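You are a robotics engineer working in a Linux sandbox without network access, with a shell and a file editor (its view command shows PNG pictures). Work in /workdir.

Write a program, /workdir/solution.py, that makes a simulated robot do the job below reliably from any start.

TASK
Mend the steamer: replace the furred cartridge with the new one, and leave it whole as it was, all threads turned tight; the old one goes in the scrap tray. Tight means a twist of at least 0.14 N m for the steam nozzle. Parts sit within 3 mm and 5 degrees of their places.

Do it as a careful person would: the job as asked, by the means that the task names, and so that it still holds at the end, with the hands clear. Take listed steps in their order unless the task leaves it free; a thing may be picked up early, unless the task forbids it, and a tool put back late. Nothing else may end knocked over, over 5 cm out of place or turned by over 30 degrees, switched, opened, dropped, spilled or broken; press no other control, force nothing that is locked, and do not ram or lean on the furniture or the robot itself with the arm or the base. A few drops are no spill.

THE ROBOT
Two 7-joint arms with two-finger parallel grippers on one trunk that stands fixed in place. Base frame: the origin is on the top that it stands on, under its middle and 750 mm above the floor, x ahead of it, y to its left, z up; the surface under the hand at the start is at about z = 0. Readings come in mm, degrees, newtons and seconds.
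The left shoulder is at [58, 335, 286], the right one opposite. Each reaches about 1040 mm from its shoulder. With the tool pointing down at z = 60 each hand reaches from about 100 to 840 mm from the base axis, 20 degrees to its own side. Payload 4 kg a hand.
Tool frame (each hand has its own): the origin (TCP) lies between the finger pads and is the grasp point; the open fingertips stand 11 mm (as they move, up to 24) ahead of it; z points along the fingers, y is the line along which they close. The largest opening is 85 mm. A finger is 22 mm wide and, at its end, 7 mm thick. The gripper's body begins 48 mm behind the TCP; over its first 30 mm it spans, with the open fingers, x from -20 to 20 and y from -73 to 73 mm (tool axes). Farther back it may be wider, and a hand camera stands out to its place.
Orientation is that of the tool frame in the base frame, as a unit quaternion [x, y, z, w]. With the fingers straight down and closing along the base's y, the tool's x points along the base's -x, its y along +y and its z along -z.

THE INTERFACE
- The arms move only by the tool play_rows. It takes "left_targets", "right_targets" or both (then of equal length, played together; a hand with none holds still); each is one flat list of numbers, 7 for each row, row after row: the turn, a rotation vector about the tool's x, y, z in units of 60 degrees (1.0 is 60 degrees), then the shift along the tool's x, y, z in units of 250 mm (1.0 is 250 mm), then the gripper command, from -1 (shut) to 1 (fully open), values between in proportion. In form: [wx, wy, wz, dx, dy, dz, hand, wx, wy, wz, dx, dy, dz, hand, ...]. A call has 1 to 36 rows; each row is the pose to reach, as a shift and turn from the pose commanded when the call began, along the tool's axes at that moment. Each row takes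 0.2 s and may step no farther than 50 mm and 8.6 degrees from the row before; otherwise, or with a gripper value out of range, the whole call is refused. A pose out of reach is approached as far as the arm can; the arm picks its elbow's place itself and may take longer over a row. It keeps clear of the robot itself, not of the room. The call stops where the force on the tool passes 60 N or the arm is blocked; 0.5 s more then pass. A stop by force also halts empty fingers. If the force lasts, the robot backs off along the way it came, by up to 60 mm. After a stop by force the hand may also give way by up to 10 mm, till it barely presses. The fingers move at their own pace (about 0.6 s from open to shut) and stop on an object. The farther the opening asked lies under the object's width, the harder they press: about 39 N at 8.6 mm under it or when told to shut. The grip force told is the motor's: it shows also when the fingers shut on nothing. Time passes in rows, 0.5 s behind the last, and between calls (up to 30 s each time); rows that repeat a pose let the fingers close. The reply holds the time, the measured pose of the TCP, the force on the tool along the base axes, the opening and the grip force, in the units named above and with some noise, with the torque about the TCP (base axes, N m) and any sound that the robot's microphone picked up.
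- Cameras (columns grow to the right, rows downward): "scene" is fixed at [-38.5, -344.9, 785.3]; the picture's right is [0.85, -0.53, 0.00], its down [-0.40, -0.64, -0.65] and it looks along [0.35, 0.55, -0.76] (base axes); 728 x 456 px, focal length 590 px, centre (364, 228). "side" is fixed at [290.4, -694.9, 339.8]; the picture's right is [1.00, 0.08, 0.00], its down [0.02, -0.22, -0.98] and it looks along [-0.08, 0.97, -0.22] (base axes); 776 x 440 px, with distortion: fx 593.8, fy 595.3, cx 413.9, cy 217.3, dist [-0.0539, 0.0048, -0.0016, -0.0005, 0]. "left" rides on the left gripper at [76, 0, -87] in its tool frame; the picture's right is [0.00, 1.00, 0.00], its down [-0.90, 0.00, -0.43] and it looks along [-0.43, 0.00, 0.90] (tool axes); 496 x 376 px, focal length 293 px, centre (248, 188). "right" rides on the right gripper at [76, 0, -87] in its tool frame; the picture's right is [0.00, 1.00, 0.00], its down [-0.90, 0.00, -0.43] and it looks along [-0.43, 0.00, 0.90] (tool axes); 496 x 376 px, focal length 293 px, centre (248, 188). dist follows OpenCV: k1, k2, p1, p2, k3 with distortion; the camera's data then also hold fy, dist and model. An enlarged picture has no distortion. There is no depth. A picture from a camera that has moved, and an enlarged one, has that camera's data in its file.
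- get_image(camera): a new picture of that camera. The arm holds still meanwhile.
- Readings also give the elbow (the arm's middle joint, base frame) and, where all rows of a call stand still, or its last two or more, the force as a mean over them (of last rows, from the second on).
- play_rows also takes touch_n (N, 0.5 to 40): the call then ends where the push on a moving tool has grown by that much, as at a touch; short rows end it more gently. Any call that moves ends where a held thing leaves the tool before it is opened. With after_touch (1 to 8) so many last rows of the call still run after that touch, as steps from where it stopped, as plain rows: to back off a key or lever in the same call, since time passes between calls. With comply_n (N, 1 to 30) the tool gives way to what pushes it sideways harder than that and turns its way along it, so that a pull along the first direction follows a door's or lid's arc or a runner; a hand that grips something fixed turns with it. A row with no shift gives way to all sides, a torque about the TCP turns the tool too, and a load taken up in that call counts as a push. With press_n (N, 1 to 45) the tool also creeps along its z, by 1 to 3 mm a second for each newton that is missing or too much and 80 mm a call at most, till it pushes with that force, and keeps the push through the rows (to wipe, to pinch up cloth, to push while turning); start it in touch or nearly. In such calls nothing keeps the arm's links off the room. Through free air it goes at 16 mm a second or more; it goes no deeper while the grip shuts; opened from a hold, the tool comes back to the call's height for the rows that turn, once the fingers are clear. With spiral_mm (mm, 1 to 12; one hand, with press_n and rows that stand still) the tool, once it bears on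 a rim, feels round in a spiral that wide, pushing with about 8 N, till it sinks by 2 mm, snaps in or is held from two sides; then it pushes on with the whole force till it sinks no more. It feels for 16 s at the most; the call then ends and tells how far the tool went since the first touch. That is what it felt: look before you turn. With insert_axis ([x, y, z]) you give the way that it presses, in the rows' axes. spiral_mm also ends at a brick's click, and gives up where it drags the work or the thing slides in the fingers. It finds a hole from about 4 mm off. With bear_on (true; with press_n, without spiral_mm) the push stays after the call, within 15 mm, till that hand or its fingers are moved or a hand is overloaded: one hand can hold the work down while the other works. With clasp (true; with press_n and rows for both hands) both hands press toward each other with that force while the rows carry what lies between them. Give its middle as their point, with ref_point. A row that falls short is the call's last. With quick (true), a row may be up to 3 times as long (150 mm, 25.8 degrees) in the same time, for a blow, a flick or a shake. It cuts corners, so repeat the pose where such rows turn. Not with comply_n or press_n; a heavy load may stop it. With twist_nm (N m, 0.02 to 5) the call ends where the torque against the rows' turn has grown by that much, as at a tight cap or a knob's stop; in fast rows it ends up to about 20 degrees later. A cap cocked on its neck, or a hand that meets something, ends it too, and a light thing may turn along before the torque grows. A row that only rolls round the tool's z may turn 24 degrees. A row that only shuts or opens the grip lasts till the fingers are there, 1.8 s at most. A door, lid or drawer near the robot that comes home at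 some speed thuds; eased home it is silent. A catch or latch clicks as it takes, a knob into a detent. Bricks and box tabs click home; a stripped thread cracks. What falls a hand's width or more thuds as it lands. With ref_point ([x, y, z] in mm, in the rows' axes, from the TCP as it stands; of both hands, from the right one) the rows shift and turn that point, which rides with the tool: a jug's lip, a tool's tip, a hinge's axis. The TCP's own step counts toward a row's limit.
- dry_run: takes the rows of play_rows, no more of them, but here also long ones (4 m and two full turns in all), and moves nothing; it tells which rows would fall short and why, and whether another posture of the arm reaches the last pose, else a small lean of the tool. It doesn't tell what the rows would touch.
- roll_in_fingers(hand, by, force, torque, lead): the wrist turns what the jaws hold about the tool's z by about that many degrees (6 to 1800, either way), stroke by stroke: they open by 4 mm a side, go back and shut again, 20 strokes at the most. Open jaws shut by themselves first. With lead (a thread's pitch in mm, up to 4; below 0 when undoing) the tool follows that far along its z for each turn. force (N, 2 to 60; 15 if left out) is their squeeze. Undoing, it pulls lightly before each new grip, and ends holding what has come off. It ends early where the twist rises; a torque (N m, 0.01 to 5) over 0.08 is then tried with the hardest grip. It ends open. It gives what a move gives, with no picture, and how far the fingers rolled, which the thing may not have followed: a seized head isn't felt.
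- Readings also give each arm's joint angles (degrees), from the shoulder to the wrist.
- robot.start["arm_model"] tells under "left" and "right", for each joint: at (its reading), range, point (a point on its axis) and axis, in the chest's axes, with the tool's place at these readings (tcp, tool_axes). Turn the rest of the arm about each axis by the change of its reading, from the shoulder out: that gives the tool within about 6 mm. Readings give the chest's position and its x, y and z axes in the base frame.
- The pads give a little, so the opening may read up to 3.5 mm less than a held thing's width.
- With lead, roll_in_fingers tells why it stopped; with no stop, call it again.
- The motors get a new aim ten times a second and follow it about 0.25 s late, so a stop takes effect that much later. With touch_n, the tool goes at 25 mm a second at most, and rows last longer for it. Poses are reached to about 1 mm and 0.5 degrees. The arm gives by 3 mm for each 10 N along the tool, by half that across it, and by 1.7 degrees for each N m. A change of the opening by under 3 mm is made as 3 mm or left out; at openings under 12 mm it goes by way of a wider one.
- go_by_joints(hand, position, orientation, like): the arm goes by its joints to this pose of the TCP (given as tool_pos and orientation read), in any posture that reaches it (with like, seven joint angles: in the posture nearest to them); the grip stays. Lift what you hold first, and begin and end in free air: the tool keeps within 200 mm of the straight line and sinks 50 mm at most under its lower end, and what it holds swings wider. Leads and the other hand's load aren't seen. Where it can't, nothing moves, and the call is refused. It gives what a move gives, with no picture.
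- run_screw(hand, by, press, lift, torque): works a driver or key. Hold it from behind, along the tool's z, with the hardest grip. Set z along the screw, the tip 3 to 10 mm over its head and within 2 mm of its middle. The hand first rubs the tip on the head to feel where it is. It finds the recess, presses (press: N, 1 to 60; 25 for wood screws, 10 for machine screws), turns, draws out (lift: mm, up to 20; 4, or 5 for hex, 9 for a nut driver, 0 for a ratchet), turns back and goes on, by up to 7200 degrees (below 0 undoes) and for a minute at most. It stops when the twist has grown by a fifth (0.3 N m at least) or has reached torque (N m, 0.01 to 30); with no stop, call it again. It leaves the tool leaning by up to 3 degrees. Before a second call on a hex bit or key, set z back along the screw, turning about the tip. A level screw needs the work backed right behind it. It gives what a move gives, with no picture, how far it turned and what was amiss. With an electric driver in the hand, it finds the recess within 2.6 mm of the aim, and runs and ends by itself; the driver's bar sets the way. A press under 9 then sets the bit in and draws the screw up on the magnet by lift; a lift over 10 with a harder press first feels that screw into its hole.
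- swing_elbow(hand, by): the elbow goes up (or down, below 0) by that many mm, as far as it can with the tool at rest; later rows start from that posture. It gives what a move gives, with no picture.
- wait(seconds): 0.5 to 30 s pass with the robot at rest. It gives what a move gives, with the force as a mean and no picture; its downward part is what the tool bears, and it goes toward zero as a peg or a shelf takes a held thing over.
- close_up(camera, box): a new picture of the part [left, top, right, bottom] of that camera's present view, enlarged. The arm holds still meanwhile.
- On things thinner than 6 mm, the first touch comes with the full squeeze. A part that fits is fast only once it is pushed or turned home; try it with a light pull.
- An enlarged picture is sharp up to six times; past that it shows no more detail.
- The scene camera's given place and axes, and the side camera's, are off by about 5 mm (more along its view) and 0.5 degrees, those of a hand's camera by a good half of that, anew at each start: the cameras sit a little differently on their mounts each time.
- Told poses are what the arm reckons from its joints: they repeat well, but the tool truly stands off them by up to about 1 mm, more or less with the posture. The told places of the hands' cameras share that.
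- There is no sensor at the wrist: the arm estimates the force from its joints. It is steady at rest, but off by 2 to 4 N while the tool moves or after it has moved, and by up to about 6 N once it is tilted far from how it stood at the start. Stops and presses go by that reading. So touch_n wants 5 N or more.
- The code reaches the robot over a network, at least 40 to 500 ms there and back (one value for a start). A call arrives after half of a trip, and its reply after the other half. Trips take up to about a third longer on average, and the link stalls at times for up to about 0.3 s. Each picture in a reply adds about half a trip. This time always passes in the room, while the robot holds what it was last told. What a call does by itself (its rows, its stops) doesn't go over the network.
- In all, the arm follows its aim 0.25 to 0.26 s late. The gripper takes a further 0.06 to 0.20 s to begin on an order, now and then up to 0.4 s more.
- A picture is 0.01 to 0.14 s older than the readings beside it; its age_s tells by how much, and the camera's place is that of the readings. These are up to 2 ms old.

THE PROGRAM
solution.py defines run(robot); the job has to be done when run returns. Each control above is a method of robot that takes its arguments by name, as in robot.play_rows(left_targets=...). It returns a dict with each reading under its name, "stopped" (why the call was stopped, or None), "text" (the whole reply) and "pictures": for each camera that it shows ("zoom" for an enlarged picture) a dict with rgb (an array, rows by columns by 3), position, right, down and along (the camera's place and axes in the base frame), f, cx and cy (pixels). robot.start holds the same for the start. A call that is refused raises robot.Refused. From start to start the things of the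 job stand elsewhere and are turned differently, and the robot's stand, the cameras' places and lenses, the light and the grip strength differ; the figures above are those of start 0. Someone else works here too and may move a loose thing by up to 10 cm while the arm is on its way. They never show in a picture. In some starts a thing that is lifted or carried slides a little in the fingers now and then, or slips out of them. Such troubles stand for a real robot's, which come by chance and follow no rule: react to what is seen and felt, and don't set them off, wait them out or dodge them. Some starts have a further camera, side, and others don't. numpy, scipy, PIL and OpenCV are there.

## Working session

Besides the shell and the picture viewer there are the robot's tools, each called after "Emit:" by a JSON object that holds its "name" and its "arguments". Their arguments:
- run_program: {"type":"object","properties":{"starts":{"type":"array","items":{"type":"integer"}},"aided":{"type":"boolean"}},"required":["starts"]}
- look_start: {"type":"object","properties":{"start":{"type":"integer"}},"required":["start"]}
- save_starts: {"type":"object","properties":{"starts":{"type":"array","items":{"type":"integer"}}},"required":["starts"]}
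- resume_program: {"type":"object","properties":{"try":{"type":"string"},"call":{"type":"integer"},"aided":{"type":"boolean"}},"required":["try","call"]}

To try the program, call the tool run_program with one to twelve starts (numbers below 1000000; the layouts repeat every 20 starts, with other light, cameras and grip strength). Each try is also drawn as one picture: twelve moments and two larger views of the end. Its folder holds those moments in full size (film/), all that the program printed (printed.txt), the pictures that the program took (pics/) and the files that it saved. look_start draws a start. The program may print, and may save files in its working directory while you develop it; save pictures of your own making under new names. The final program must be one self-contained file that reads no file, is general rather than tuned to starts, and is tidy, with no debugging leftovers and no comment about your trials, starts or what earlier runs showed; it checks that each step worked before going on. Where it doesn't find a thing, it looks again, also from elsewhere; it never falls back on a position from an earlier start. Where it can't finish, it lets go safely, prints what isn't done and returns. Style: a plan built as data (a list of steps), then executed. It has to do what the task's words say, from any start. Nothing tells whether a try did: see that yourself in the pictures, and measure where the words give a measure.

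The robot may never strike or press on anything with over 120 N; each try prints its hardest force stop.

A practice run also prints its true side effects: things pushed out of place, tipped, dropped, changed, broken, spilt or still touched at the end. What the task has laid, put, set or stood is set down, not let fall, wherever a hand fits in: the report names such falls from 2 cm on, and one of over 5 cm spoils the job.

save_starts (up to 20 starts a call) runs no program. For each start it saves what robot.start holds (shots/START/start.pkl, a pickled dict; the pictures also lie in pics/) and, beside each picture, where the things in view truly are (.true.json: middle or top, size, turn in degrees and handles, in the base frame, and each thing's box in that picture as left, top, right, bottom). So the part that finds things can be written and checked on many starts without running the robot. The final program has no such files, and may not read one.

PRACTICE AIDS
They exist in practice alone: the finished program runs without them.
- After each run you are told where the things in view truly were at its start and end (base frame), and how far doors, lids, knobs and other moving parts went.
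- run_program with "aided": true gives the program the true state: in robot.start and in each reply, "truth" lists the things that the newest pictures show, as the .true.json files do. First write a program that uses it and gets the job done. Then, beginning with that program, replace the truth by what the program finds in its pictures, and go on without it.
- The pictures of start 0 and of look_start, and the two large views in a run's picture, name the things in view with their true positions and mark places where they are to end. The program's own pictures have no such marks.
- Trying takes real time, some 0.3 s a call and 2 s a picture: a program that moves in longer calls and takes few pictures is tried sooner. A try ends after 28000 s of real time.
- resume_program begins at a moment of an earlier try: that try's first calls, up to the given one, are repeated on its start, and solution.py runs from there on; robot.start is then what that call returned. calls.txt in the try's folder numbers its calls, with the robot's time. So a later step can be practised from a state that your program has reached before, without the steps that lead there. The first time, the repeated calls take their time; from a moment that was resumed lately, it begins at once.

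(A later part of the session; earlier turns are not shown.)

Emit:
{"name": "run_program", "arguments": {"starts": [9000,9101,9202,9303,9404,9505,9606,9707,9808,9909], "aided": false}}

```text
start 9000: the program ran to its end; ended at 635 s after 314 calls; force stops 0; side effects: none; picture: runs/048_start9000/film.png
truly, at the start (base frame, mm): cap steamer middle [276.0, -85.0, 36.0], turned -104.0 degrees; new cartridge middle [242.0, 186.0, 43.0], turned -163.0 degrees; steam dome middle [276.0, -85.0, 105.0], turned -104.0 degrees; scrap tray top [364.0, 285.0, 4.0], turned -85.0 degrees; scrap tray middle [364.0, 285.0, 15.0], turned -85.0 degrees; cap steamer leaflet middle [553.0, 40.0, 133.0], turned -94.0 degrees; box lid middle [263.0, 508.0, 100.0], turned -88.0 degrees; baseball cap middle [294.0, 505.0, 74.0], its own corners [[165.0, 584.0, 38.0], [165.0, 441.0, 27.0], [373.0, 430.0, 60.0], [370.0, 566.0, 82.0]], 71% lying open; cartridge board middle [204.0, 167.0, 12.0], turned -118.0 degrees; storage box middle [263.0, 508.0, 50.0], turned -88.0 degrees; baseball cap middle [272.0, 514.0, 49.0], its own corners [[123.0, 580.0, 15.0], [133.0, 430.0, 13.0], [343.0, 438.0, 15.0], [400.0, 607.0, 62.0]], 68% lying open; baseball cap middle [269.0, 514.0, 46.0], its own corners [[133.0, 586.0, 6.0], [139.0, 432.0, 6.0], [347.0, 453.0, 14.0], [348.0, 589.0, 16.0]], 70% lying open
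truly, at the end (base frame, mm): cap steamer middle [276.0, -85.0, 36.0], turned -104.0 degrees; new cartridge middle [276.0, -84.0, 62.0], turned 178.0 degrees; steam dome middle [276.0, -85.0, 105.0], turned -104.0 degrees; furred cartridge middle [365.0, 286.0, 39.0], turned -59.0 degrees; scrap tray top [364.0, 285.0, 4.0], turned -85.0 degrees; box lid middle [263.0, 508.0, 100.0], turned -88.0 degrees; lid of the empty box middle [495.0, -665.0, 100.0], turned -92.0 degrees; baseball cap middle [294.0, 505.0, 74.0], its own corners [[165.0, 584.0, 38.0], [165.0, 441.0, 27.0], [373.0, 430.0, 60.0], [370.0, 566.0, 82.0]], 71% lying open; storage box middle [263.0, 508.0, 50.0], turned -88.0 degrees; lint roller roll middle [222.0, -607.0, 26.0], turned to 0.0 degrees (shut 0.0, open 360.0); baseball cap middle [272.0, 514.0, 49.0], its own corners [[123.0, 580.0, 15.0], [133.0, 430.0, 13.0], [343.0, 438.0, 15.0], [400.0, 607.0, 62.0]], 68% lying open; baseball cap middle [269.0, 514.0, 46.0], its own corners [[133.0, 586.0, 6.0], [139.0, 432.0, 6.0], [347.0, 453.0, 14.0], [348.0, 589.0, 16.0]], 70% lying open; lint roller middle [215.0, -658.0, 26.0], turned 82.0 degrees; empty storage box middle [495.0, -665.0, 50.0], turned -92.0 degrees; sponge middle [390.0, -485.0, 16.0]; cap brush middle [209.0, -428.0, 16.0], turned -62.0 degrees
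truly, parts that move: lint roller roll turns from 0 (shut) to 360 (open) degrees: 0 at the start, 0 to 0 on the way, 0 at the end
The steamer is mended.

start 9101: the program ran to its end; ended at 674 s after 346 calls; force stops 0; side effects: none; picture: runs/048_start9101/film.png
truly, at the start (base frame, mm): cap steamer middle [196.0, -19.0, 36.0], turned -120.0 degrees; new cartridge middle [116.0, 237.0, 17.0], turned -85.0 degrees; steam dome middle [196.0, -19.0, 105.0], turned -120.0 degrees; scrap tray top [315.0, 299.0, 4.0], turned -94.0 degrees; cap steamer leaflet middle [558.0, 91.0, 133.0], turned -90.0 degrees; scrap tray middle [315.0, 299.0, 15.0], turned -94.0 degrees; box lid middle [263.0, 508.0, 100.0], turned -88.0 degrees; spray bottle trigger middle [587.0, -451.0, 225.0], turned to -0.0 degrees (shut 0.0, open 20.0); baseball cap middle [294.0, 505.0, 74.0], its own corners [[165.0, 584.0, 38.0], [165.0, 441.0, 27.0], [373.0, 430.0, 60.0], [370.0, 566.0, 82.0]], 71% lying open; storage box middle [263.0, 508.0, 50.0], turned -88.0 degrees; cartridge board middle [225.0, 176.0, 12.0], turned -83.0 degrees
truly, at the end (base frame, mm): cap steamer middle [196.0, -19.0, 36.0], turned -120.0 degrees; new cartridge middle [196.0, -20.0, 62.0], turned -2.0 degrees; steam nozzle middle [196.0, -19.0, 86.0], turned -27.0 degrees; steam dome middle [196.0, -19.0, 105.0], turned -120.0 degrees; furred cartridge middle [316.0, 300.0, 39.0], turned -119.0 degrees; scrap tray top [315.0, 299.0, 4.0], turned -94.0 degrees; box lid middle [263.0, 508.0, 100.0], turned -88.0 degrees; lid of the empty box middle [495.0, -665.0, 100.0], turned -92.0 degrees; baseball cap middle [294.0, 505.0, 74.0], its own corners [[165.0, 584.0, 38.0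], [165.0, 441.0, 27.0], [373.0, 430.0, 60.0], [370.0, 566.0, 82.0]], 71% lying open; spray bottle trigger middle [587.0, -451.0, 225.0], turned to -0.0 degrees (shut 0.0, open 20.0); storage box middle [263.0, 508.0, 50.0], turned -88.0 degrees; lint roller roll middle [222.0, -607.0, 26.0], turned to 0.0 degrees (shut 0.0, open 360.0); baseball cap middle [272.0, 514.0, 49.0], its own corners [[123.0, 580.0, 15.0], [133.0, 430.0, 13.0], [343.0, 438.0, 15.0], [400.0, 607.0, 62.0]], 68% lying open; lint roller middle [215.0, -658.0, 26.0], turned 82.0 degrees; empty storage box middle [495.0, -665.0, 50.0], turned -92.0 degrees; sponge middle [390.0, -485.0, 16.0]
truly, parts that move: spray bottle trigger turns from 0 (shut) to 20 (open) degrees: -0 at the start, -0 to -0 on the way, -0 at the end; lint roller roll turns from 0 (shut) to 360 (open) degrees: 0 at the start, 0 to 0 on the way, 0 at the end
The steamer is mended.

start 9202: the program ran to its end; ended at 522 s after 304 calls; force stops 0; side effects: none; picture: runs/048_start9202/film.png
truly, at the start (base frame, mm): cap steamer middle [261.0, -8.0, 36.0], turned -38.0 degrees; new cartridge middle [243.0, 222.0, 43.0], turned -104.0 degrees; steam dome middle [261.0, -8.0, 105.0], turned -38.0 degrees; scrap tray top [360.0, 241.0, 4.0], turned -88.0 degrees; box lid middle [263.0, 508.0, 100.0], turned -88.0 degrees; baseball cap middle [294.0, 505.0, 74.0], its own corners [[165.0, 584.0, 38.0], [165.0, 441.0, 27.0], [373.0, 430.0, 60.0], [370.0, 566.0, 82.0]], 71% lying open; cap steamer leaflet middle [562.0, 100.0, 133.0], turned -87.0 degrees; storage box middle [263.0, 508.0, 50.0], turned -88.0 degrees; scrap tray middle [360.0, 241.0, 15.0], turned -88.0 degrees; baseball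 cap middle [272.0, 514.0, 49.0], its own corners [[123.0, 580.0, 15.0], [133.0, 430.0, 13.0], [343.0, 438.0, 15.0], [400.0, 607.0, 62.0]], 68% lying open; spray bottle trigger middle [587.0, -451.0, 225.0], turned to -0.0 degrees (shut 0.0, open 20.0)
truly, at the end (base frame, mm): cap steamer middle [261.0, -8.0, 36.0], turned -38.0 degrees; new cartridge middle [261.0, -8.0, 62.0], turned -116.0 degrees; steam dome middle [261.0, -8.0, 105.0], turned -38.0 degrees; furred cartridge middle [360.0, 241.0, 39.0], turned 41.0 degrees; scrap tray top [360.0, 241.0, 4.0], turned -88.0 degrees; box lid middle [263.0, 508.0, 100.0], turned -88.0 degrees; lid of the empty box middle [495.0, -665.0, 100.0], turned -92.0 degrees; baseball cap middle [294.0, 505.0, 74.0], its own corners [[165.0, 584.0, 38.0], [165.0, 441.0, 27.0], [373.0, 430.0, 60.0], [370.0, 566.0, 82.0]], 71% lying open; spray bottle trigger middle [587.0, -451.0, 225.0], turned to -0.0 degrees (shut 0.0, open 20.0); storage box middle [263.0, 508.0, 50.0], turned -88.0 degrees; lint roller roll middle [222.0, -607.0, 26.0], turned to 0.0 degrees (shut 0.0, open 360.0); baseball cap middle [272.0, 514.0, 49.0], its own corners [[123.0, 580.0, 15.0], [133.0, 430.0, 13.0], [343.0, 438.0, 15.0], [400.0, 607.0, 62.0]], 68% lying open; lint roller middle [215.0, -658.0, 26.0], turned 82.0 degrees; empty storage box middle [495.0, -665.0, 50.0], turned -92.0 degrees; sponge middle [390.0, -485.0, 16.0]; cap brush middle [209.0, -428.0, 16.0], turned -62.0 degrees
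truly, parts that move: spray bottle trigger turns from 0 (shut) to 20 (open) degrees: -0 at the start, -0 to -0 on the way, -0 at the end; lint roller roll turns from 0 (shut) to 360 (open) degrees: 0 at the start, 0 to 0 on the way, 0 at the end
The steamer is mended.

start 9303: the program ran to its end; ended at 641 s after 333 calls; force stops 0; side effects: none; picture: runs/048_start9303/film.png
truly, at the start (base frame, mm): cap steamer middle [257.0, -61.0, 36.0], turned -94.0 degrees; new cartridge middle [294.0, 150.0, 17.0], turned 85.0 degrees; steam dome middle [257.0, -61.0, 105.0], turned -94.0 degrees; scrap tray top [367.0, 302.0, 4.0], turned -78.0 degrees; scrap tray middle [367.0, 302.0, 15.0], turned -78.0 degrees; cap steamer leaflet middle [567.0, 41.0, 133.0], turned -93.0 degrees; cartridge board middle [197.0, 181.0, 12.0], turned -97.0 degrees; spray bottle trigger middle [587.0, -451.0, 225.0], turned to -0.0 degrees (shut 0.0, open 20.0); box lid middle [263.0, 508.0, 100.0], turned -88.0 degrees; baseball cap middle [294.0, 505.0, 74.0], its own corners [[165.0, 584.0, 38.0], [165.0, 441.0, 27.0], [373.0, 430.0, 60.0], [370.0, 566.0, 82.0]], 71% lying open; storage box middle [263.0, 508.0, 50.0], turned -88.0 degrees; baseball cap middle [272.0, 514.0, 49.0], its own corners [[123.0, 580.0, 15.0], [133.0, 430.0, 13.0], [343.0, 438.0, 15.0], [400.0, 607.0, 62.0]], 68% lying open; spray bottle middle [600.0, -485.0, 135.0], turned -70.0 degrees
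truly, at the end (base frame, mm): cap steamer middle [257.0, -61.0, 36.0], turned -95.0 degrees; new cartridge middle [257.0, -60.0, 62.0], turned 171.0 degrees; steam dome middle [257.0, -61.0, 105.0], turned -95.0 degrees; furred cartridge middle [360.0, 287.0, 39.0], turned 38.0 degrees; scrap tray top [367.0, 302.0, 4.0], turned -78.0 degrees; box lid middle [263.0, 508.0, 100.0], turned -88.0 degrees; lid of the empty box middle [495.0, -665.0, 100.0], turned -92.0 degrees; baseball cap middle [294.0, 505.0, 74.0], its own corners [[165.0, 584.0, 38.0], [165.0, 441.0, 27.0], [373.0, 430.0, 60.0], [370.0, 566.0, 82.0]], 71% lying open; spray bottle trigger middle [587.0, -451.0, 225.0], turned to -0.0 degrees (shut 0.0, open 20.0); storage box middle [263.0, 508.0, 50.0], turned -88.0 degrees; lint roller roll middle [222.0, -607.0, 26.0], turned to 0.0 degrees (shut 0.0, open 360.0); baseball cap middle [272.0, 514.0, 49.0], its own corners [[123.0, 580.0, 15.0], [133.0, 430.0, 13.0], [343.0, 438.0, 15.0], [400.0, 607.0, 62.0]], 68% lying open; lint roller middle [215.0, -658.0, 26.0], turned 82.0 degrees; empty storage box middle [495.0, -665.0, 50.0], turned -92.0 degrees; sponge middle [390.0, -485.0, 16.0]; cap brush middle [209.0, -428.0, 16.0], turned -62.0 degrees
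truly, parts that move: spray bottle trigger turns from 0 (shut) to 20 (open) degrees: -0 at the start, -0 to -0 on the way, -0 at the end; lint roller roll turns from 0 (shut) to 360 (open) degrees: 0 at the start, 0 to 0 on the way, 0 at the end
The steamer is mended.

start 9404: the program ran to its end; ended at 557 s after 309 calls; force stops 0; side effects: none; picture: runs/048_start9404/film.png
truly, at the start (base frame, mm): cap steamer middle [313.0, -14.0, 36.0], turned -54.0 degrees; new cartridge middle [256.0, 245.0, 43.0], turned 20.0 degrees; steam dome middle [313.0, -14.0, 105.0], turned -54.0 degrees; scrap tray top [368.0, 268.0, 4.0], turned -85.0 degrees; cap steamer leaflet middle [569.0, 14.0, 133.0], turned -88.0 degrees; box lid middle [263.0, 508.0, 100.0], turned -88.0 degrees; scrap tray middle [368.0, 268.0, 15.0], turned -85.0 degrees; baseball cap middle [294.0, 505.0, 74.0], its own corners [[165.0, 584.0, 38.0], [165.0, 441.0, 27.0], [373.0, 430.0, 60.0], [370.0, 566.0, 82.0]], 71% lying open; storage box middle [263.0, 508.0, 50.0], turned -88.0 degrees; baseball cap middle [272.0, 514.0, 49.0], its own corners [[123.0, 580.0, 15.0], [133.0, 430.0, 13.0], [343.0, 438.0, 15.0], [400.0, 607.0, 62.0]], 68% lying open; cartridge board middle [224.0, 216.0, 12.0], turned -93.0 degrees
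truly, at the end (base frame, mm): cap steamer middle [313.0, -14.0, 36.0], turned -54.0 degrees; new cartridge middle [314.0, -13.0, 62.0], turned 0.0 degrees; steam dome middle [313.0, -14.0, 105.0], turned -54.0 degrees; furred cartridge middle [370.0, 269.0, 39.0], turned -43.0 degrees; scrap tray top [368.0, 268.0, 4.0], turned -85.0 degrees; box lid middle [263.0, 508.0, 100.0], turned -88.0 degrees; lid of the empty box middle [495.0, -665.0, 100.0], turned -92.0 degrees; baseball cap middle [294.0, 505.0, 74.0], its own corners [[165.0, 584.0, 38.0], [165.0, 441.0, 27.0], [373.0, 430.0, 60.0], [370.0, 566.0, 82.0]], 71% lying open; spray bottle trigger middle [587.0, -451.0, 225.0], turned to -0.0 degrees (shut 0.0, open 20.0); storage box middle [263.0, 508.0, 50.0], turned -88.0 degrees; lint roller roll middle [222.0, -607.0, 26.0], turned to 0.0 degrees (shut 0.0, open 360.0); baseball cap middle [272.0, 514.0, 49.0], its own corners [[123.0, 580.0, 15.0], [133.0, 430.0, 13.0], [343.0, 438.0, 15.0], [400.0, 607.0, 62.0]], 68% lying open; lint roller middle [215.0, -658.0, 26.0], turned 82.0 degrees; empty storage box middle [495.0, -665.0, 50.0], turned -92.0 degrees; sponge middle [390.0, -485.0, 16.0]; cap brush middle [209.0, -428.0, 16.0], turned -62.0 degrees
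truly, parts that move: spray bottle trigger turns from 0 (shut) to 20 (open) degrees: -0 at the start, -0 to -0 on the way, -0 at the end; lint roller roll turns from 0 (shut) to 360 (open) degrees: 0 at the start, 0 to 0 on the way, 0 at the end
The steamer is mended.

start 9505: the program ran to its end; ended at 658 s after 319 calls; force stops 0; side effects: none; picture: runs/048_start9505/film.png
truly, at the start (base frame, mm): cap steamer middle [275.0, -15.0, 36.0], turned -49.0 degrees; new cartridge middle [226.0, 261.0, 43.0], turned -95.0 degrees; steam dome middle [275.0, -15.0, 105.0], turned -49.0 degrees; scrap tray top [356.0, 299.0, 4.0], turned -73.0 degrees; cap steamer leaflet middle [542.0, 64.0, 133.0], turned -90.0 degrees; scrap tray middle [356.0, 299.0, 15.0], turned -73.0 degrees; box lid middle [263.0, 558.0, 100.0], turned -88.0 degrees; cartridge board middle [189.0, 237.0, 12.0], turned -100.0 degrees; spray bottle trigger middle [587.0, -401.0, 225.0], turned to -0.0 degrees (shut 0.0, open 20.0); baseball cap middle [294.0, 555.0, 74.0], its own corners [[165.0, 634.0, 38.0], [165.0, 491.0, 27.0], [373.0, 480.0, 60.0], [370.0, 616.0, 82.0]], 71% lying open; storage box middle [263.0, 558.0, 50.0], turned -88.0 degrees
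truly, at the end (base frame, mm): cap steamer middle [275.0, -15.0, 36.0], turned -49.0 degrees; new cartridge middle [276.0, -14.0, 62.0], turned -114.0 degrees; steam dome middle [275.0, -15.0, 105.0], turned -49.0 degrees; furred cartridge middle [358.0, 299.0, 39.0], turned -41.0 degrees; scrap tray top [356.0, 299.0, 4.0], turned -73.0 degrees; box lid middle [263.0, 558.0, 100.0], turned -88.0 degrees; lid of the empty box middle [495.0, -615.0, 100.0], turned -92.0 degrees; baseball cap middle [294.0, 555.0, 74.0], its own corners [[165.0, 634.0, 38.0], [165.0, 491.0, 27.0], [373.0, 480.0, 60.0], [370.0, 616.0, 82.0]], 71% lying open; storage box middle [263.0, 558.0, 50.0], turned -88.0 degrees; baseball cap middle [272.0, 564.0, 49.0], its own corners [[123.0, 630.0, 15.0], [133.0, 480.0, 13.0], [343.0, 488.0, 15.0], [400.0, 657.0, 62.0]], 68% lying open; spray bottle trigger middle [587.0, -401.0, 225.0], turned to -0.0 degrees (shut 0.0, open 20.0); lint roller middle [215.0, -608.0, 26.0], turned 82.0 degrees; lint roller roll middle [222.0, -557.0, 26.0], turned to 0.0 degrees (shut 0.0, open 360.0); empty storage box middle [495.0, -615.0, 50.0], turned -92.0 degrees; sponge middle [390.0, -435.0, 16.0]; spray bottle middle [600.0, -435.0, 135.0], turned -70.0 degrees
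truly, parts that move: spray bottle trigger turns from 0 (shut) to 20 (open) degrees: -0 at the start, -0 to -0 on the way, -0 at the end; lint roller roll turns from 0 (shut) to 360 (open) degrees: 0 at the start, 0 to 0 on the way, 0 at the end
The steamer is mended.

start 9606: the program ran to its end; ended at 515 s after 325 calls; force stops 0; side effects: none; picture: runs/048_start9606/film.png
truly, at the start (base frame, mm): cap steamer middle [226.0, 10.0, 36.0], turned -102.0 degrees; new cartridge middle [252.0, 169.0, 17.0], turned -124.0 degrees; steam dome middle [226.0, 10.0, 105.0], turned -102.0 degrees; scrap tray top [358.0, 285.0, 4.0], turned -73.0 degrees; cap steamer leaflet middle [570.0, -23.0, 133.0], turned -94.0 degrees; box lid middle [263.0, 508.0, 100.0], turned -88.0 degrees; scrap tray middle [358.0, 285.0, 15.0], turned -73.0 degrees; baseball cap middle [294.0, 505.0, 74.0], its own corners [[165.0, 584.0, 38.0], [165.0, 441.0, 27.0], [373.0, 430.0, 60.0], [370.0, 566.0, 82.0]], 71% lying open; storage box middle [263.0, 508.0, 50.0], turned -88.0 degrees; baseball cap middle [272.0, 514.0, 49.0], its own corners [[123.0, 580.0, 15.0], [133.0, 430.0, 13.0], [343.0, 438.0, 15.0], [400.0, 607.0, 62.0]], 68% lying open; cartridge board middle [180.0, 228.0, 12.0], turned -124.0 degrees
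truly, at the end (base frame, mm): cap steamer middle [224.0, 5.0, 36.0], turned -102.0 degrees; new cartridge middle [225.0, 5.0, 62.0], turned 179.0 degrees; steam dome middle [224.0, 5.0, 105.0], turned -107.0 degrees; furred cartridge middle [360.0, 287.0, 39.0], turned -88.0 degrees; scrap tray top [358.0, 285.0, 4.0], turned -73.0 degrees; box lid middle [263.0, 508.0, 100.0], turned -88.0 degrees; lid of the empty box middle [495.0, -665.0, 100.0], turned -92.0 degrees; baseball cap middle [294.0, 505.0, 74.0], its own corners [[165.0, 584.0, 38.0], [165.0, 441.0, 27.0], [373.0, 430.0, 60.0], [370.0, 566.0, 82.0]], 71% lying open; spray bottle trigger middle [587.0, -451.0, 225.0], turned to -0.0 degrees (shut 0.0, open 20.0); storage box middle [263.0, 508.0, 50.0], turned -88.0 degrees; lint roller roll middle [222.0, -607.0, 26.0], turned to 0.0 degrees (shut 0.0, open 360.0); baseball cap middle [272.0, 514.0, 49.0], its own corners [[123.0, 580.0, 15.0], [133.0, 430.0, 13.0], [343.0, 438.0, 15.0], [400.0, 607.0, 62.0]], 68% lying open; lint roller middle [215.0, -658.0, 26.0], turned 82.0 degrees; empty storage box middle [495.0, -665.0, 50.0], turned -92.0 degrees; sponge middle [390.0, -485.0, 16.0]; cap brush middle [209.0, -428.0, 16.0], turned -62.0 degrees
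truly, parts that move: spray bottle trigger turns from 0 (shut) to 20 (open) degrees: -0 at the start, -0 to -0 on the way, -0 at the end; lint roller roll turns from 0 (shut) to 360 (open) degrees: 0 at the start, 0 to 0 on the way, 0 at the end
The steamer is mended.

start 9707: the program ran to its end; ended at 575 s after 316 calls; force stops 0; side effects: none; picture: runs/048_start9707/film.png
truly, at the start (base frame, mm): cap steamer middle [295.0, -56.0, 36.0], turned -73.0 degrees; new cartridge middle [192.0, 238.0, 43.0], turned 153.0 degrees; steam dome middle [295.0, -56.0, 105.0], turned -73.0 degrees; scrap tray top [377.0, 274.0, 4.0], turned -96.0 degrees; cap steamer leaflet middle [558.0, -30.0, 133.0], turned -96.0 degrees; spray bottle trigger middle [587.0, -451.0, 225.0], turned to -0.0 degrees (shut 0.0, open 20.0); scrap tray middle [377.0, 274.0, 15.0], turned -96.0 degrees; box lid middle [263.0, 508.0, 100.0], turned -88.0 degrees; baseball cap middle [294.0, 505.0, 74.0], its own corners [[165.0, 584.0, 38.0], [165.0, 441.0, 27.0], [373.0, 430.0, 60.0], [370.0, 566.0, 82.0]], 71% lying open; spray bottle middle [600.0, -485.0, 135.0], turned -70.0 degrees; sponge middle [390.0, -485.0, 16.0]; storage box middle [263.0, 508.0, 50.0], turned -88.0 degrees; baseball cap middle [272.0, 514.0, 49.0], its own corners [[123.0, 580.0, 15.0], [133.0, 430.0, 13.0], [343.0, 438.0, 15.0], [400.0, 607.0, 62.0]], 68% lying open; cartridge board middle [231.0, 222.0, 12.0], turned -64.0 degrees
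truly, at the end (base frame, mm): cap steamer middle [295.0, -56.0, 36.0], turned -73.0 degrees; new cartridge middle [296.0, -55.0, 62.0], turned 128.0 degrees; steam dome middle [295.0, -56.0, 105.0], turned -73.0 degrees; furred cartridge middle [377.0, 274.0, 39.0], turned -46.0 degrees; scrap tray top [377.0, 274.0, 4.0], turned -96.0 degrees; box lid middle [263.0, 508.0, 100.0], turned -88.0 degrees; lid of the empty box middle [495.0, -665.0, 100.0], turned -92.0 degrees; baseball cap middle [294.0, 505.0, 74.0], its own corners [[165.0, 584.0, 38.0], [165.0, 441.0, 27.0], [373.0, 430.0, 60.0], [370.0, 566.0, 82.0]], 71% lying open; spray bottle trigger middle [587.0, -451.0, 225.0], turned to -0.0 degrees (shut 0.0, open 20.0); storage box middle [263.0, 508.0, 50.0], turned -88.0 degrees; lint roller roll middle [222.0, -607.0, 26.0], turned to 0.0 degrees (shut 0.0, open 360.0); baseball cap middle [272.0, 514.0, 49.0], its own corners [[123.0, 580.0, 15.0], [133.0, 430.0, 13.0], [343.0, 438.0, 15.0], [400.0, 607.0, 62.0]], 68% lying open; lint roller middle [215.0, -658.0, 26.0], turned 82.0 degrees; empty storage box middle [495.0, -665.0, 50.0], turned -92.0 degrees; sponge middle [390.0, -485.0, 16.0]; cap brush middle [209.0, -428.0, 16.0], turned -62.0 degrees
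truly, parts that move: spray bottle trigger turns from 0 (shut) to 20 (open) degrees: -0 at the start, -0 to -0 on the way, -0 at the end; lint roller roll turns from 0 (shut) to 360 (open) degrees: 0 at the start, 0 to 0 on the way, 0 at the end
The steamer is mended.

start 9808: the program ran to its end; ended at 577 s after 328 calls; force stops 0; side effects: none; picture: runs/048_start9808/film.png
truly, at the start (base frame, mm): cap steamer middle [248.0, -69.0, 36.0], turned -127.0 degrees; new cartridge middle [299.0, 211.0, 33.0], turned -58.0 degrees; steam dome middle [248.0, -69.0, 105.0], turned -127.0 degrees; scrap tray top [370.0, 256.0, 4.0], turned -85.0 degrees; cap steamer leaflet middle [542.0, 85.0, 133.0], turned -91.0 degrees; scrap tray middle [370.0, 256.0, 15.0], turned -85.0 degrees; cartridge board middle [225.0, 198.0, 12.0], turned -92.0 degrees; box lid middle [263.0, 508.0, 100.0], turned -88.0 degrees; baseball cap middle [294.0, 505.0, 74.0], its own corners [[165.0, 584.0, 38.0], [165.0, 441.0, 27.0], [373.0, 430.0, 60.0], [370.0, 566.0, 82.0]], 71% lying open; storage box middle [263.0, 508.0, 50.0], turned -88.0 degrees; baseball cap middle [272.0, 514.0, 49.0], its own corners [[123.0, 580.0, 15.0], [133.0, 430.0, 13.0], [343.0, 438.0, 15.0], [400.0, 607.0, 62.0]], 68% lying open; spray bottle middle [600.0, -485.0, 135.0], turned -70.0 degrees; baseball cap middle [269.0, 514.0, 46.0], its own corners [[133.0, 586.0, 6.0], [139.0, 432.0, 6.0], [347.0, 453.0, 14.0], [348.0, 589.0, 16.0]], 70% lying open
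truly, at the end (base frame, mm): cap steamer middle [248.0, -69.0, 36.0], turned -127.0 degrees; new cartridge middle [248.0, -70.0, 62.0], turned -114.0 degrees; steam dome middle [248.0, -69.0, 105.0], turned -128.0 degrees; furred cartridge middle [356.0, 257.0, 39.0], turned -135.0 degrees; scrap tray top [370.0, 257.0, 4.0], turned -85.0 degrees; box lid middle [263.0, 508.0, 100.0], turned -88.0 degrees; lid of the empty box middle [495.0, -665.0, 100.0], turned -92.0 degrees; baseball cap middle [294.0, 505.0, 74.0], its own corners [[165.0, 584.0, 38.0], [165.0, 441.0, 27.0], [373.0, 430.0, 60.0], [370.0, 566.0, 82.0]], 71% lying open; storage box middle [263.0, 508.0, 50.0], turned -88.0 degrees; lint roller roll middle [222.0, -607.0, 26.0], turned to 0.0 degrees (shut 0.0, open 360.0); baseball cap middle [272.0, 514.0, 49.0], its own corners [[123.0, 580.0, 15.0], [133.0, 430.0, 13.0], [343.0, 438.0, 15.0], [400.0, 607.0, 62.0]], 68% lying open; lint roller middle [215.0, -658.0, 26.0], turned 82.0 degrees; baseball cap middle [269.0, 514.0, 46.0], its own corners [[133.0, 586.0, 6.0], [139.0, 432.0, 6.0], [347.0, 453.0, 14.0], [348.0, 589.0, 16.0]], 70% lying open; empty storage box middle [495.0, -665.0, 50.0], turned -92.0 degrees; sponge middle [390.0, -485.0, 16.0]; cap brush middle [209.0, -428.0, 16.0], turned -62.0 degrees
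truly, parts that move: lint roller roll turns from 0 (shut) to 360 (open) degrees: 0 at the start, 0 to 0 on the way, 0 at the end
The steamer is mended.

start 9909: the program ran to its end; ended at 575 s after 333 calls; force stops 0; side effects: none; picture: runs/048_start9909/film.png
truly, at the start (base frame, mm): cap steamer middle [230.0, 21.0, 36.0], turned -131.0 degrees; new cartridge middle [184.0, 339.0, 43.0], turned 114.0 degrees; steam dome middle [230.0, 21.0, 105.0], turned -131.0 degrees; scrap tray top [356.0, 359.0, 4.0], turned -84.0 degrees; cap steamer leaflet middle [571.0, 150.0, 133.0], turned -86.0 degrees; box lid middle [263.0, 608.0, 100.0], turned -88.0 degrees; baseball cap middle [294.0, 605.0, 74.0], its own corners [[165.0, 684.0, 38.0], [165.0, 541.0, 27.0], [373.0, 530.0, 60.0], [370.0, 666.0, 82.0]], 71% lying open; scrap tray middle [356.0, 359.0, 15.0], turned -84.0 degrees; storage box middle [263.0, 608.0, 50.0], turned -88.0 degrees; baseball cap middle [272.0, 614.0, 49.0], its own corners [[123.0, 680.0, 15.0], [133.0, 530.0, 13.0], [343.0, 538.0, 15.0], [400.0, 707.0, 62.0]], 68% lying open; baseball cap middle [269.0, 614.0, 46.0], its own corners [[133.0, 686.0, 6.0], [139.0, 532.0, 6.0], [347.0, 553.0, 14.0], [348.0, 689.0, 16.0]], 70% lying open; cartridge board middle [225.0, 320.0, 12.0], turned -76.0 degrees; spray bottle trigger middle [587.0, -351.0, 225.0], turned to -0.0 degrees (shut 0.0, open 20.0)
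truly, at the end (base frame, mm): cap steamer middle [230.0, 21.0, 36.0], turned -131.0 degrees; new cartridge middle [230.0, 22.0, 62.0], turned 145.0 degrees; steam dome middle [230.0, 21.0, 105.0], turned -131.0 degrees; furred cartridge middle [341.0, 357.0, 39.0], turned -18.0 degrees; scrap tray top [356.0, 359.0, 4.0], turned -84.0 degrees; box lid middle [263.0, 608.0, 100.0], turned -88.0 degrees; baseball cap middle [294.0, 605.0, 74.0], its own corners [[165.0, 684.0, 38.0], [165.0, 541.0, 27.0], [373.0, 530.0, 60.0], [370.0, 666.0, 82.0]], 71% lying open; lid of the empty box middle [495.0, -565.0, 100.0], turned -92.0 degrees; storage box middle [263.0, 608.0, 50.0], turned -88.0 degrees; baseball cap middle [272.0, 614.0, 49.0], its own corners [[123.0, 680.0, 15.0], [133.0, 530.0, 13.0], [343.0, 538.0, 15.0], [400.0, 707.0, 62.0]], 68% lying open; baseball cap middle [269.0, 614.0, 46.0], its own corners [[133.0, 686.0, 6.0], [139.0, 532.0, 6.0], [347.0, 553.0, 14.0], [348.0, 689.0, 16.0]], 70% lying open; lint roller middle [215.0, -558.0, 26.0], turned 82.0 degrees; empty storage box middle [495.0, -565.0, 50.0], turned -92.0 degrees; lint roller roll middle [222.0, -507.0, 26.0], turned to 0.0 degrees (shut 0.0, open 360.0); spray bottle trigger middle [587.0, -351.0, 225.0], turned to -0.0 degrees (shut 0.0, open 20.0); sponge middle [390.0, -385.0, 16.0]
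truly, parts that move: spray bottle trigger turns from 0 (shut) to 20 (open) degrees: -0 at the start, -0 to -0 on the way, -0 at the end; lint roller roll turns from 0 (shut) to 360 (open) degrees: 0 at the start, 0 to 0 on the way, 0 at the end
The steamer is mended.
```

```bash
cd /workdir && for d in runs/048_start*; do echo "== $d"; cat $d/printed.txt; done; ls runs/048_start9606; ls dev | grep -i t66; ls /tmp/t66* 2>/dev/null; cat dev/t66.py /tmp/t66.py 2>/dev/null | head -60
```

```text
== runs/048_start9000
The steamer is mended.
== runs/048_start9101
The steamer is mended.
== runs/048_start9202
The steamer is mended.
== runs/048_start9303
The steamer is mended.
== runs/048_start9404
The steamer is mended.
== runs/048_start9505
The steamer is mended.
== runs/048_start9606
The steamer is mended.
== runs/048_start9707
The steamer is mended.
== runs/048_start9808
The steamer is mended.
== runs/048_start9909
The steamer is mended.
calls.txt
film
film.png
pics
printed.txt
solution.py
t66.py
"""t66.py RUN: the nozzle's height on the steamer in the first and the last close-ups that show it there"""
import sys,glob,json; sys.path.insert(0,'/workdir')
from solution import *
from PIL import Image
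from multiprocessing import Pool
XY={0:None}
def one(d):
    out=[]; steamer=None
    for f in sorted(glob.glob(d+'/pics/*_zoom.png')):
        p=json.load(open(f[:-3]+'json')); p['rgb']=np.array(Image.open(f).convert('RGB'))
        v=View(p,np.zeros(6)); n=int(f.split('/')[-1][:3])
        mid=(v.size-1)/2
        if steamer is None or n<70:
            g=Pose(at_height(v.on_level(mid,147),52)); q,s=fit(v,[KNOB],g,ON_LEVEL)
            if s>0.8: steamer=q.foot
            continue
        g=Pose(at_height(steamer,60))
        if not v.shows(g.at(25)[None])[0] or v.position[2]<220 or v.position[2]>300: continue
        q,s=fit(v,NOZZLE.shapes,g,UPRIGHT)
        if s>0.7: out.append(f"#{n}:{q.foot[2]:.1f}")
    return d.split('/')[-1]+' '+' '.join(out)
with Pool(4) as P: print('\n'.join(P.map(one,sorted(glob.glob(f'/workdir/runs/{sys.argv[1]}_start*')))))
```

View /workdir/runs/048_start9606/film.png

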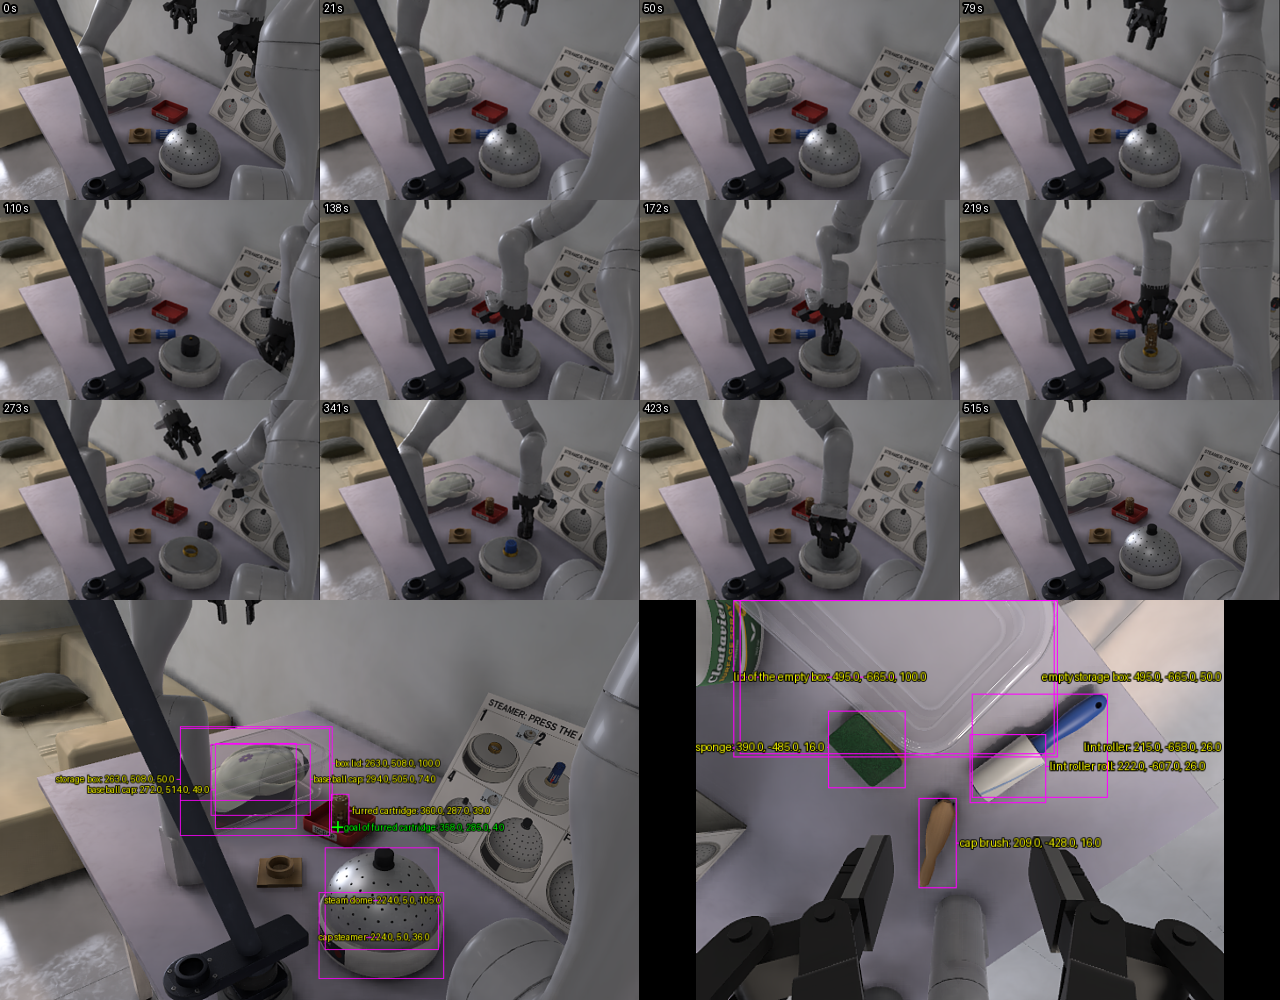

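```bash
cd /workdir && cat runs/048_start9606/calls.txt | cut -c1-220 | sed -n '1,75p'; echo ...; cat runs/048_start9606/calls.txt | cut -c1-220 | tail -45
```

```text
1 0.8 s play_rows
2 5.6 s play_rows
3 7.7 s play_rows
4 10.8 s go_by_joints
5 11.8 s play_rows
6 15.8 s play_rows
7 15.9 s get_image
8 16.0 s close_up
9 20.9 s play_rows
10 23.6 s play_rows
11 23.7 s get_image
12 23.9 s close_up
13 24.2 s dry_run
14 28.3 s play_rows
15 29.1 s play_rows
16 29.2 s close_up
17 32.0 s play_rows
18 32.1 s close_up
19 33.5 s play_rows
20 33.5 s close_up
21 38.4 s play_rows
22 39.4 s play_rows
23 39.4 s close_up
24 40.7 s play_rows
25 40.7 s close_up
26 42.0 s play_rows
27 49.8 s play_rows
28 53.4 s go_by_joints
29 53.6 s dry_run
30 61.4 s play_rows
31 63.0 s play_rows
32 63.0 s close_up
33 66.1 s play_rows
34 66.2 s close_up
35 67.4 s play_rows
36 67.6 s close_up
37 72.5 s play_rows
38 73.2 s play_rows
39 73.3 s close_up
40 74.5 s play_rows
41 74.6 s close_up
42 76.9 s play_rows
43 77.0 s get_image
44 77.2 s close_up
45 79.1 s play_rows
46 79.2 s get_image
47 82.2 s play_rows
48 82.3 s get_image
49 82.9 s dry_run
50 86.8 s play_rows
51 87.6 s play_rows
52 87.6 s close_up
53 87.9 s dry_run
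54 88.8 s play_rows
55 88.9 s close_up
56 89.7 s play_rows
57 93.1 s play_rows
58 93.2 s close_up
59 94.0 s play_rows
60 95.7 s play_rows
61 97.9 s play_rows
62 100.7 s play_rows
63 101.4 s play_rows
64 101.5 s close_up
65 101.9 s dry_run
66 104.6 s play_rows
67 104.6 s close_up
68 105.5 s play_rows
69 110.2 s play_rows
70 113.6 s play_rows
71 115.2 s play_rows
72 116.3 s play_rows
73 117.9 s play_rows
74 118.0 s close_up
75 118.3 s dry_run
...
281 450.1 s play_rows
282 451.1 s play_rows
283 452.1 s play_rows
284 453.0 s play_rows
285 454.0 s play_rows
286 455.0 s play_rows
287 456.0 s play_rows
288 457.1 s play_rows
289 458.3 s play_rows
290 459.9 s play_rows
291 459.9 s close_up
292 460.3 s dry_run
293 463.2 s play_rows
294 463.2 s close_up
295 463.9 s dry_run
296 465.1 s play_rows
297 465.2 s close_up
298 466.0 s play_rows
299 469.4 s play_rows
300 469.5 s close_up
301 470.7 s play_rows
302 472.9 s play_rows
303 475.9 s play_rows
304 477.4 s play_rows
305 477.6 s dry_run
306 480.6 s play_rows
307 480.7 s close_up
308 480.8 s close_up
309 482.8 s play_rows
310 485.8 s play_rows
311 488.4 s play_rows
312 490.1 s play_rows
313 492.7 s play_rows
314 495.3 s play_rows
315 496.9 s play_rows
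316 498.4 s play_rows
317 498.5 s close_up
318 498.8 s dry_run
319 502.0 s play_rows
320 502.8 s play_rows
321 502.9 s close_up
322 503.0 s get_image
323 504.6 s play_rows
324 507.8 s play_rows
325 514.6 s go_by_joints
```

```bash
cd /workdir && timeout 550 python3 dev/t66.py 048
```

```text
048_start9000 #90:57.2 #94:57.6 #251:64.6 #254:65.0 #320:57.4
048_start9101 #99:60.0 #102:60.1 #284:65.0 #288:65.3 #354:58.1
048_start9202 #92:55.7 #96:56.1 #243:63.5 #246:63.6 #311:55.5
048_start9303 #96:56.5 #99:56.0 #273:64.2 #276:64.7 #341:56.9
048_start9404 #95:54.7 #98:54.4 #246:62.4 #249:62.2 #316:54.7
048_start9505 #95:59.4 #99:59.4 #256:67.2 #259:67.0 #324:59.8
048_start9606 #94:61.7 #98:61.4 #265:64.4 #268:64.9 #332:56.7
048_start9707 #95:60.5 #251:68.4 #254:68.6 #319:60.8
048_start9808 #97:62.9 #100:62.7 #267:67.2 #271:67.3 #336:59.8
048_start9909 #97:59.6 #101:60.1 #259:68.0 #262:67.7 #341:59.6
```

```bash
cd /workdir && sed -n '1,60p' solution.py; grep -nE "^(def|class) |^    def " solution.py
```

```text
"""Mends the steamer: dome off, nozzle off, cartridge changed, nozzle tight, dome on.

Lengths are in mm, angles in degrees, forces in N and torques in N m.
"""

import contextlib
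import itertools
import re
from collections import namedtuple

import cv2
import numpy as np
from scipy import ndimage
from scipy.optimize import least_squares
from scipy.spatial import cKDTree
from scipy.spatial.transform import Rotation

# ---------------------------------------------------------------- geometry

UP = np.array([0.0, 0.0, 1.0])


def unit(vector):
    return np.asarray(vector, float) / max(np.linalg.norm(vector), 1e-12)


def wrapped(angle):
    return (angle + 180) % 360 - 180


def turn(vector):
    """The rotation matrix of a rotation vector."""
    return Rotation.from_rotvec(np.asarray(vector, float), degrees=True).as_matrix()


def turn_between(axes, other):
    """The rotation vector, in the first axes, that leads to the other axes."""
    return Rotation.from_matrix(axes.T @ other).as_rotvec(degrees=True)


def angle_between(a, b):
    return float(np.degrees(np.arccos(np.clip(unit(a) @ unit(b), -1, 1))))


def swing(a, b):
    """The shortest rotation vector that takes one direction to another."""
    return unit(np.cross(a, b)) * angle_between(a, b)


def level(bearing):
    """The level direction with this bearing."""
    return turn(bearing * UP)[:, 0]


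def bearing_of(direction):
    return float(np.degrees(np.arctan2(direction[1], direction[0])))


def tool_axes(yaw, lean=(0, 0, 0)):
    """Fingers down and then leant; at yaw 0 the camera is on the side of the robot."""
23:def unit(vector):
27:def wrapped(angle):
31:def turn(vector):
36:def turn_between(axes, other):
41:def angle_between(a, b):
45:def swing(a, b):
50:def level(bearing):
55:def bearing_of(direction):
59:def tool_axes(yaw, lean=(0, 0, 0)):
64:def finger_axes(fingers, closing):
69:def yaw_and_lean(axes):
74:def axes_round(axis):
80:def at_height(point, z):
84:def apart(a, b):
89:def circles(rings, count=72):
96:def corners(box):
100:class Pose:
103:    def __init__(self, foot, axis=UP):
107:    def tilt(self):
110:    def at(self, height):
113:    def place(self, points):
117:    def moved(self, position, axes):
120:    def seen_from(self, position, axes):
123:    def near(self, other, height, distance, angle):
128:    def flipped(self, length):
134:class View:
137:    def __init__(self, picture, mount):
156:    def correct(self, mount):
161:    def project(self, points):
165:    def on_level(self, pixels, z):
170:    def scale(self, point):
174:    def hull(self, points):
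180:    def block(self, points):
185:    def shows(self, points):
190:    def dots(self, size):
202:    def sample(image, pixels, order=1):
211:class Shape:
218:    def __init__(self, measure, contrast, rings, striped=(0, 0), shown_at=(0, 180)):
224:    def faces(self, view, pose):
228:    def outline(self, view, pose, count=90):
242:    def match(self, view, pose, reach):
263:class Solid(Shape):
266:    def match(self, view, pose, reach):
274:class Holes:
277:    def __init__(self, rings, steps=180):
282:    def faces(view, pose):
285:    def match(self, view, pose, reach):
307:class Part:
310:    def __init__(self, name, shapes, profile, seat_z=0.0, grip_at=0.0, width=0.0,
355:def leeway(shifts, turns=(0, 0, 0), axes=np.eye(3)):
366:def fit(view, shapes, pose, freedom, reaches=(7, 4, 2, 1)):
374:    def posed(values):
379:    def misses(values):
384:    def cost(values, soft):
402:def best(fits):
406:def blobs(view, measure, contrast):
420:def resting(view, part, shape, blob, z, axis):
427:def guesses(view, part, levels, any_way):
454:def spot(view, part, levels, freedom):
465:def stripes_down(view, pose):
467:    def blueness(heights):
480:def spot_tray(view):
491:class TableMap:
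501:    def __init__(self):
505:    def depth(self, cells):
508:    def sample(self, values, places):
511:    def add(self, view, known):
533:    def room(self, places, tolerance):
537:    def doubt(self, points):
543:def camera_mount(sightings, height):
552:    def misses(values):
576:class Trouble(Exception):
580:def fingertips(opening):
585:def opening_for(width):
589:def finger_boxes(opening, stroke=0.0):
598:def hand_boxes(opening):
602:def hand_corners(opening):
606:def clearance(position, axes, opening, points):
615:class Link:
618:    def __init__(self, robot):
621:    def call(self, control, **arguments):
632:class Arm:
635:    def __init__(self, link, name):
648:    def read(self, name):
651:    def measured(self):
655:    def yaw(self):
658:    def easy_yaw(self, position):
662:    def strain(self, position):
667:    def hang(self, axes):
674:    def way(self, start, end, shares):
682:    def path(self, start, position, axes, step, turn_step):
697:    def rows(self, poses):
708:    def reaches(self, position, axes, height, back):
716:    def play(self, poses, **options):
738:    def reckon(self, anew):
745:    def move(self, position, axes=None, step=30.0, **options):
750:    def go_by_joints(self, position, axes, like):
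755:    def feel(self, position, step=5.0):
767:    def bear(self, force, **options):
775:    def roll(self, angle, shift, step=22.0, **options):
781:    def twist(self):
785:    def grip(self, opening):
789:    def shut_on(self, part, width=None, over=1.8):
795:    def let_go(self):
799:    def look(self, points=None, margin=15.0):
812:    def box_round(self, points, margin):
822:    def held_pose(self):
825:    def holds_by_ends(self):
828:    def holds_across(self):
831:    def holds_truly(self):
836:    def measure_hold(self, other_arm=None):
875:class Choice(namedtuple("Choice", "cost arm position axes opening")):
878:    def like(self, other):
883:class Job:
886:    def __init__(self, robot):
897:    def bodies(self, without=None):
906:    def obstacles(self, without=None):
911:    def safe_height(self, *all_axes):
916:    def rise(self, *all_axes):
922:    def travel(self, position, axes):
938:    def rate(self, arm, options, opening, without=None):
950:    def choose(self, choices, purpose):
963:    def rest(self, arm):
977:    def change_arms(self):
981:    def suit_arm_to(self, place):
990:    def look(self, points=None, margin=15.0):
996:    def note(self, part, pose):
1009:    def levels(self, part):
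1014:    def sight(self, part, guess=None, sure=SURE):
1044:    def lookouts(self):
1052:    def search(self, found_in, what):
1060:    def part_in(self, view, part):
1071:    def find(self, part):
1078:    def known(self, part):
1084:    def tray_in(self, view):
1089:    def turning(self, angle):
1093:    def viewpoints(self, place):
1104:    def sight_from(self, position, axes, part):
1113:    def visit(self, part):
1124:    def measure_steamer(self):
1128:    def calibrate(self, hand):
1152:    def top_grasps(self, part, pose, yaw):
1162:    def side_grasps(part, pose):
1179:    def end_grasps(part, pose):
1188:    def rim_grasps(part, pose, side):
1196:    def bowl_up(self, part):
1199:    def wary(self, options, opening):
1208:    def grasps(self, arm, part, roll):
1224:    def line_up(self, part, roll):
1247:    def seen_by(self, part):
1251:    def grasp(self, part, roll=0.0):
1275:    def take(self, part):
1282:    def lift(self, part):
1298:    def pick_up(self, part):
1312:    def offers(self):
1325:    def hand_over(self, part):
1352:    def end_on(part, pose):
1359:    def carrying(self, place, yaw):
1368:    def lower_onto(self, place, yaw, above):
1375:    def release(self):
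1382:    def set_down(self, places):
1399:    def bare_places(self, part, margin=0.0):
1421:    def survey(self):
1435:    def set_aside(self, part):
1441:    def wind(self, part, angle, **options):
1449:    def grip_anew(self, part, angle, first_place):
1457:    def unscrew(self, part):
1474:    def scrap(self, part):
1490:    def lies_in_tray(self, part):
1497:    def inspect_tray(self, part):
1502:    def over_steamer(self, part, z):
1514:    def insert(self, part):
1539:    def press(self, part, force):
1553:    def put_on(self, part, z, above):
1569:    def screw_on(self, part):
1587:    def turn_left(self, part):
1591:    def run_down(self, part):
1605:    def tighten(self, part):
1618:    def press_on(self, part):
1629:    def withdraw(self):
1635:    def recover(self):
1645:    def give_up(self):
1672:def attempt(name, action, *arguments):
1681:def run(robot):
```

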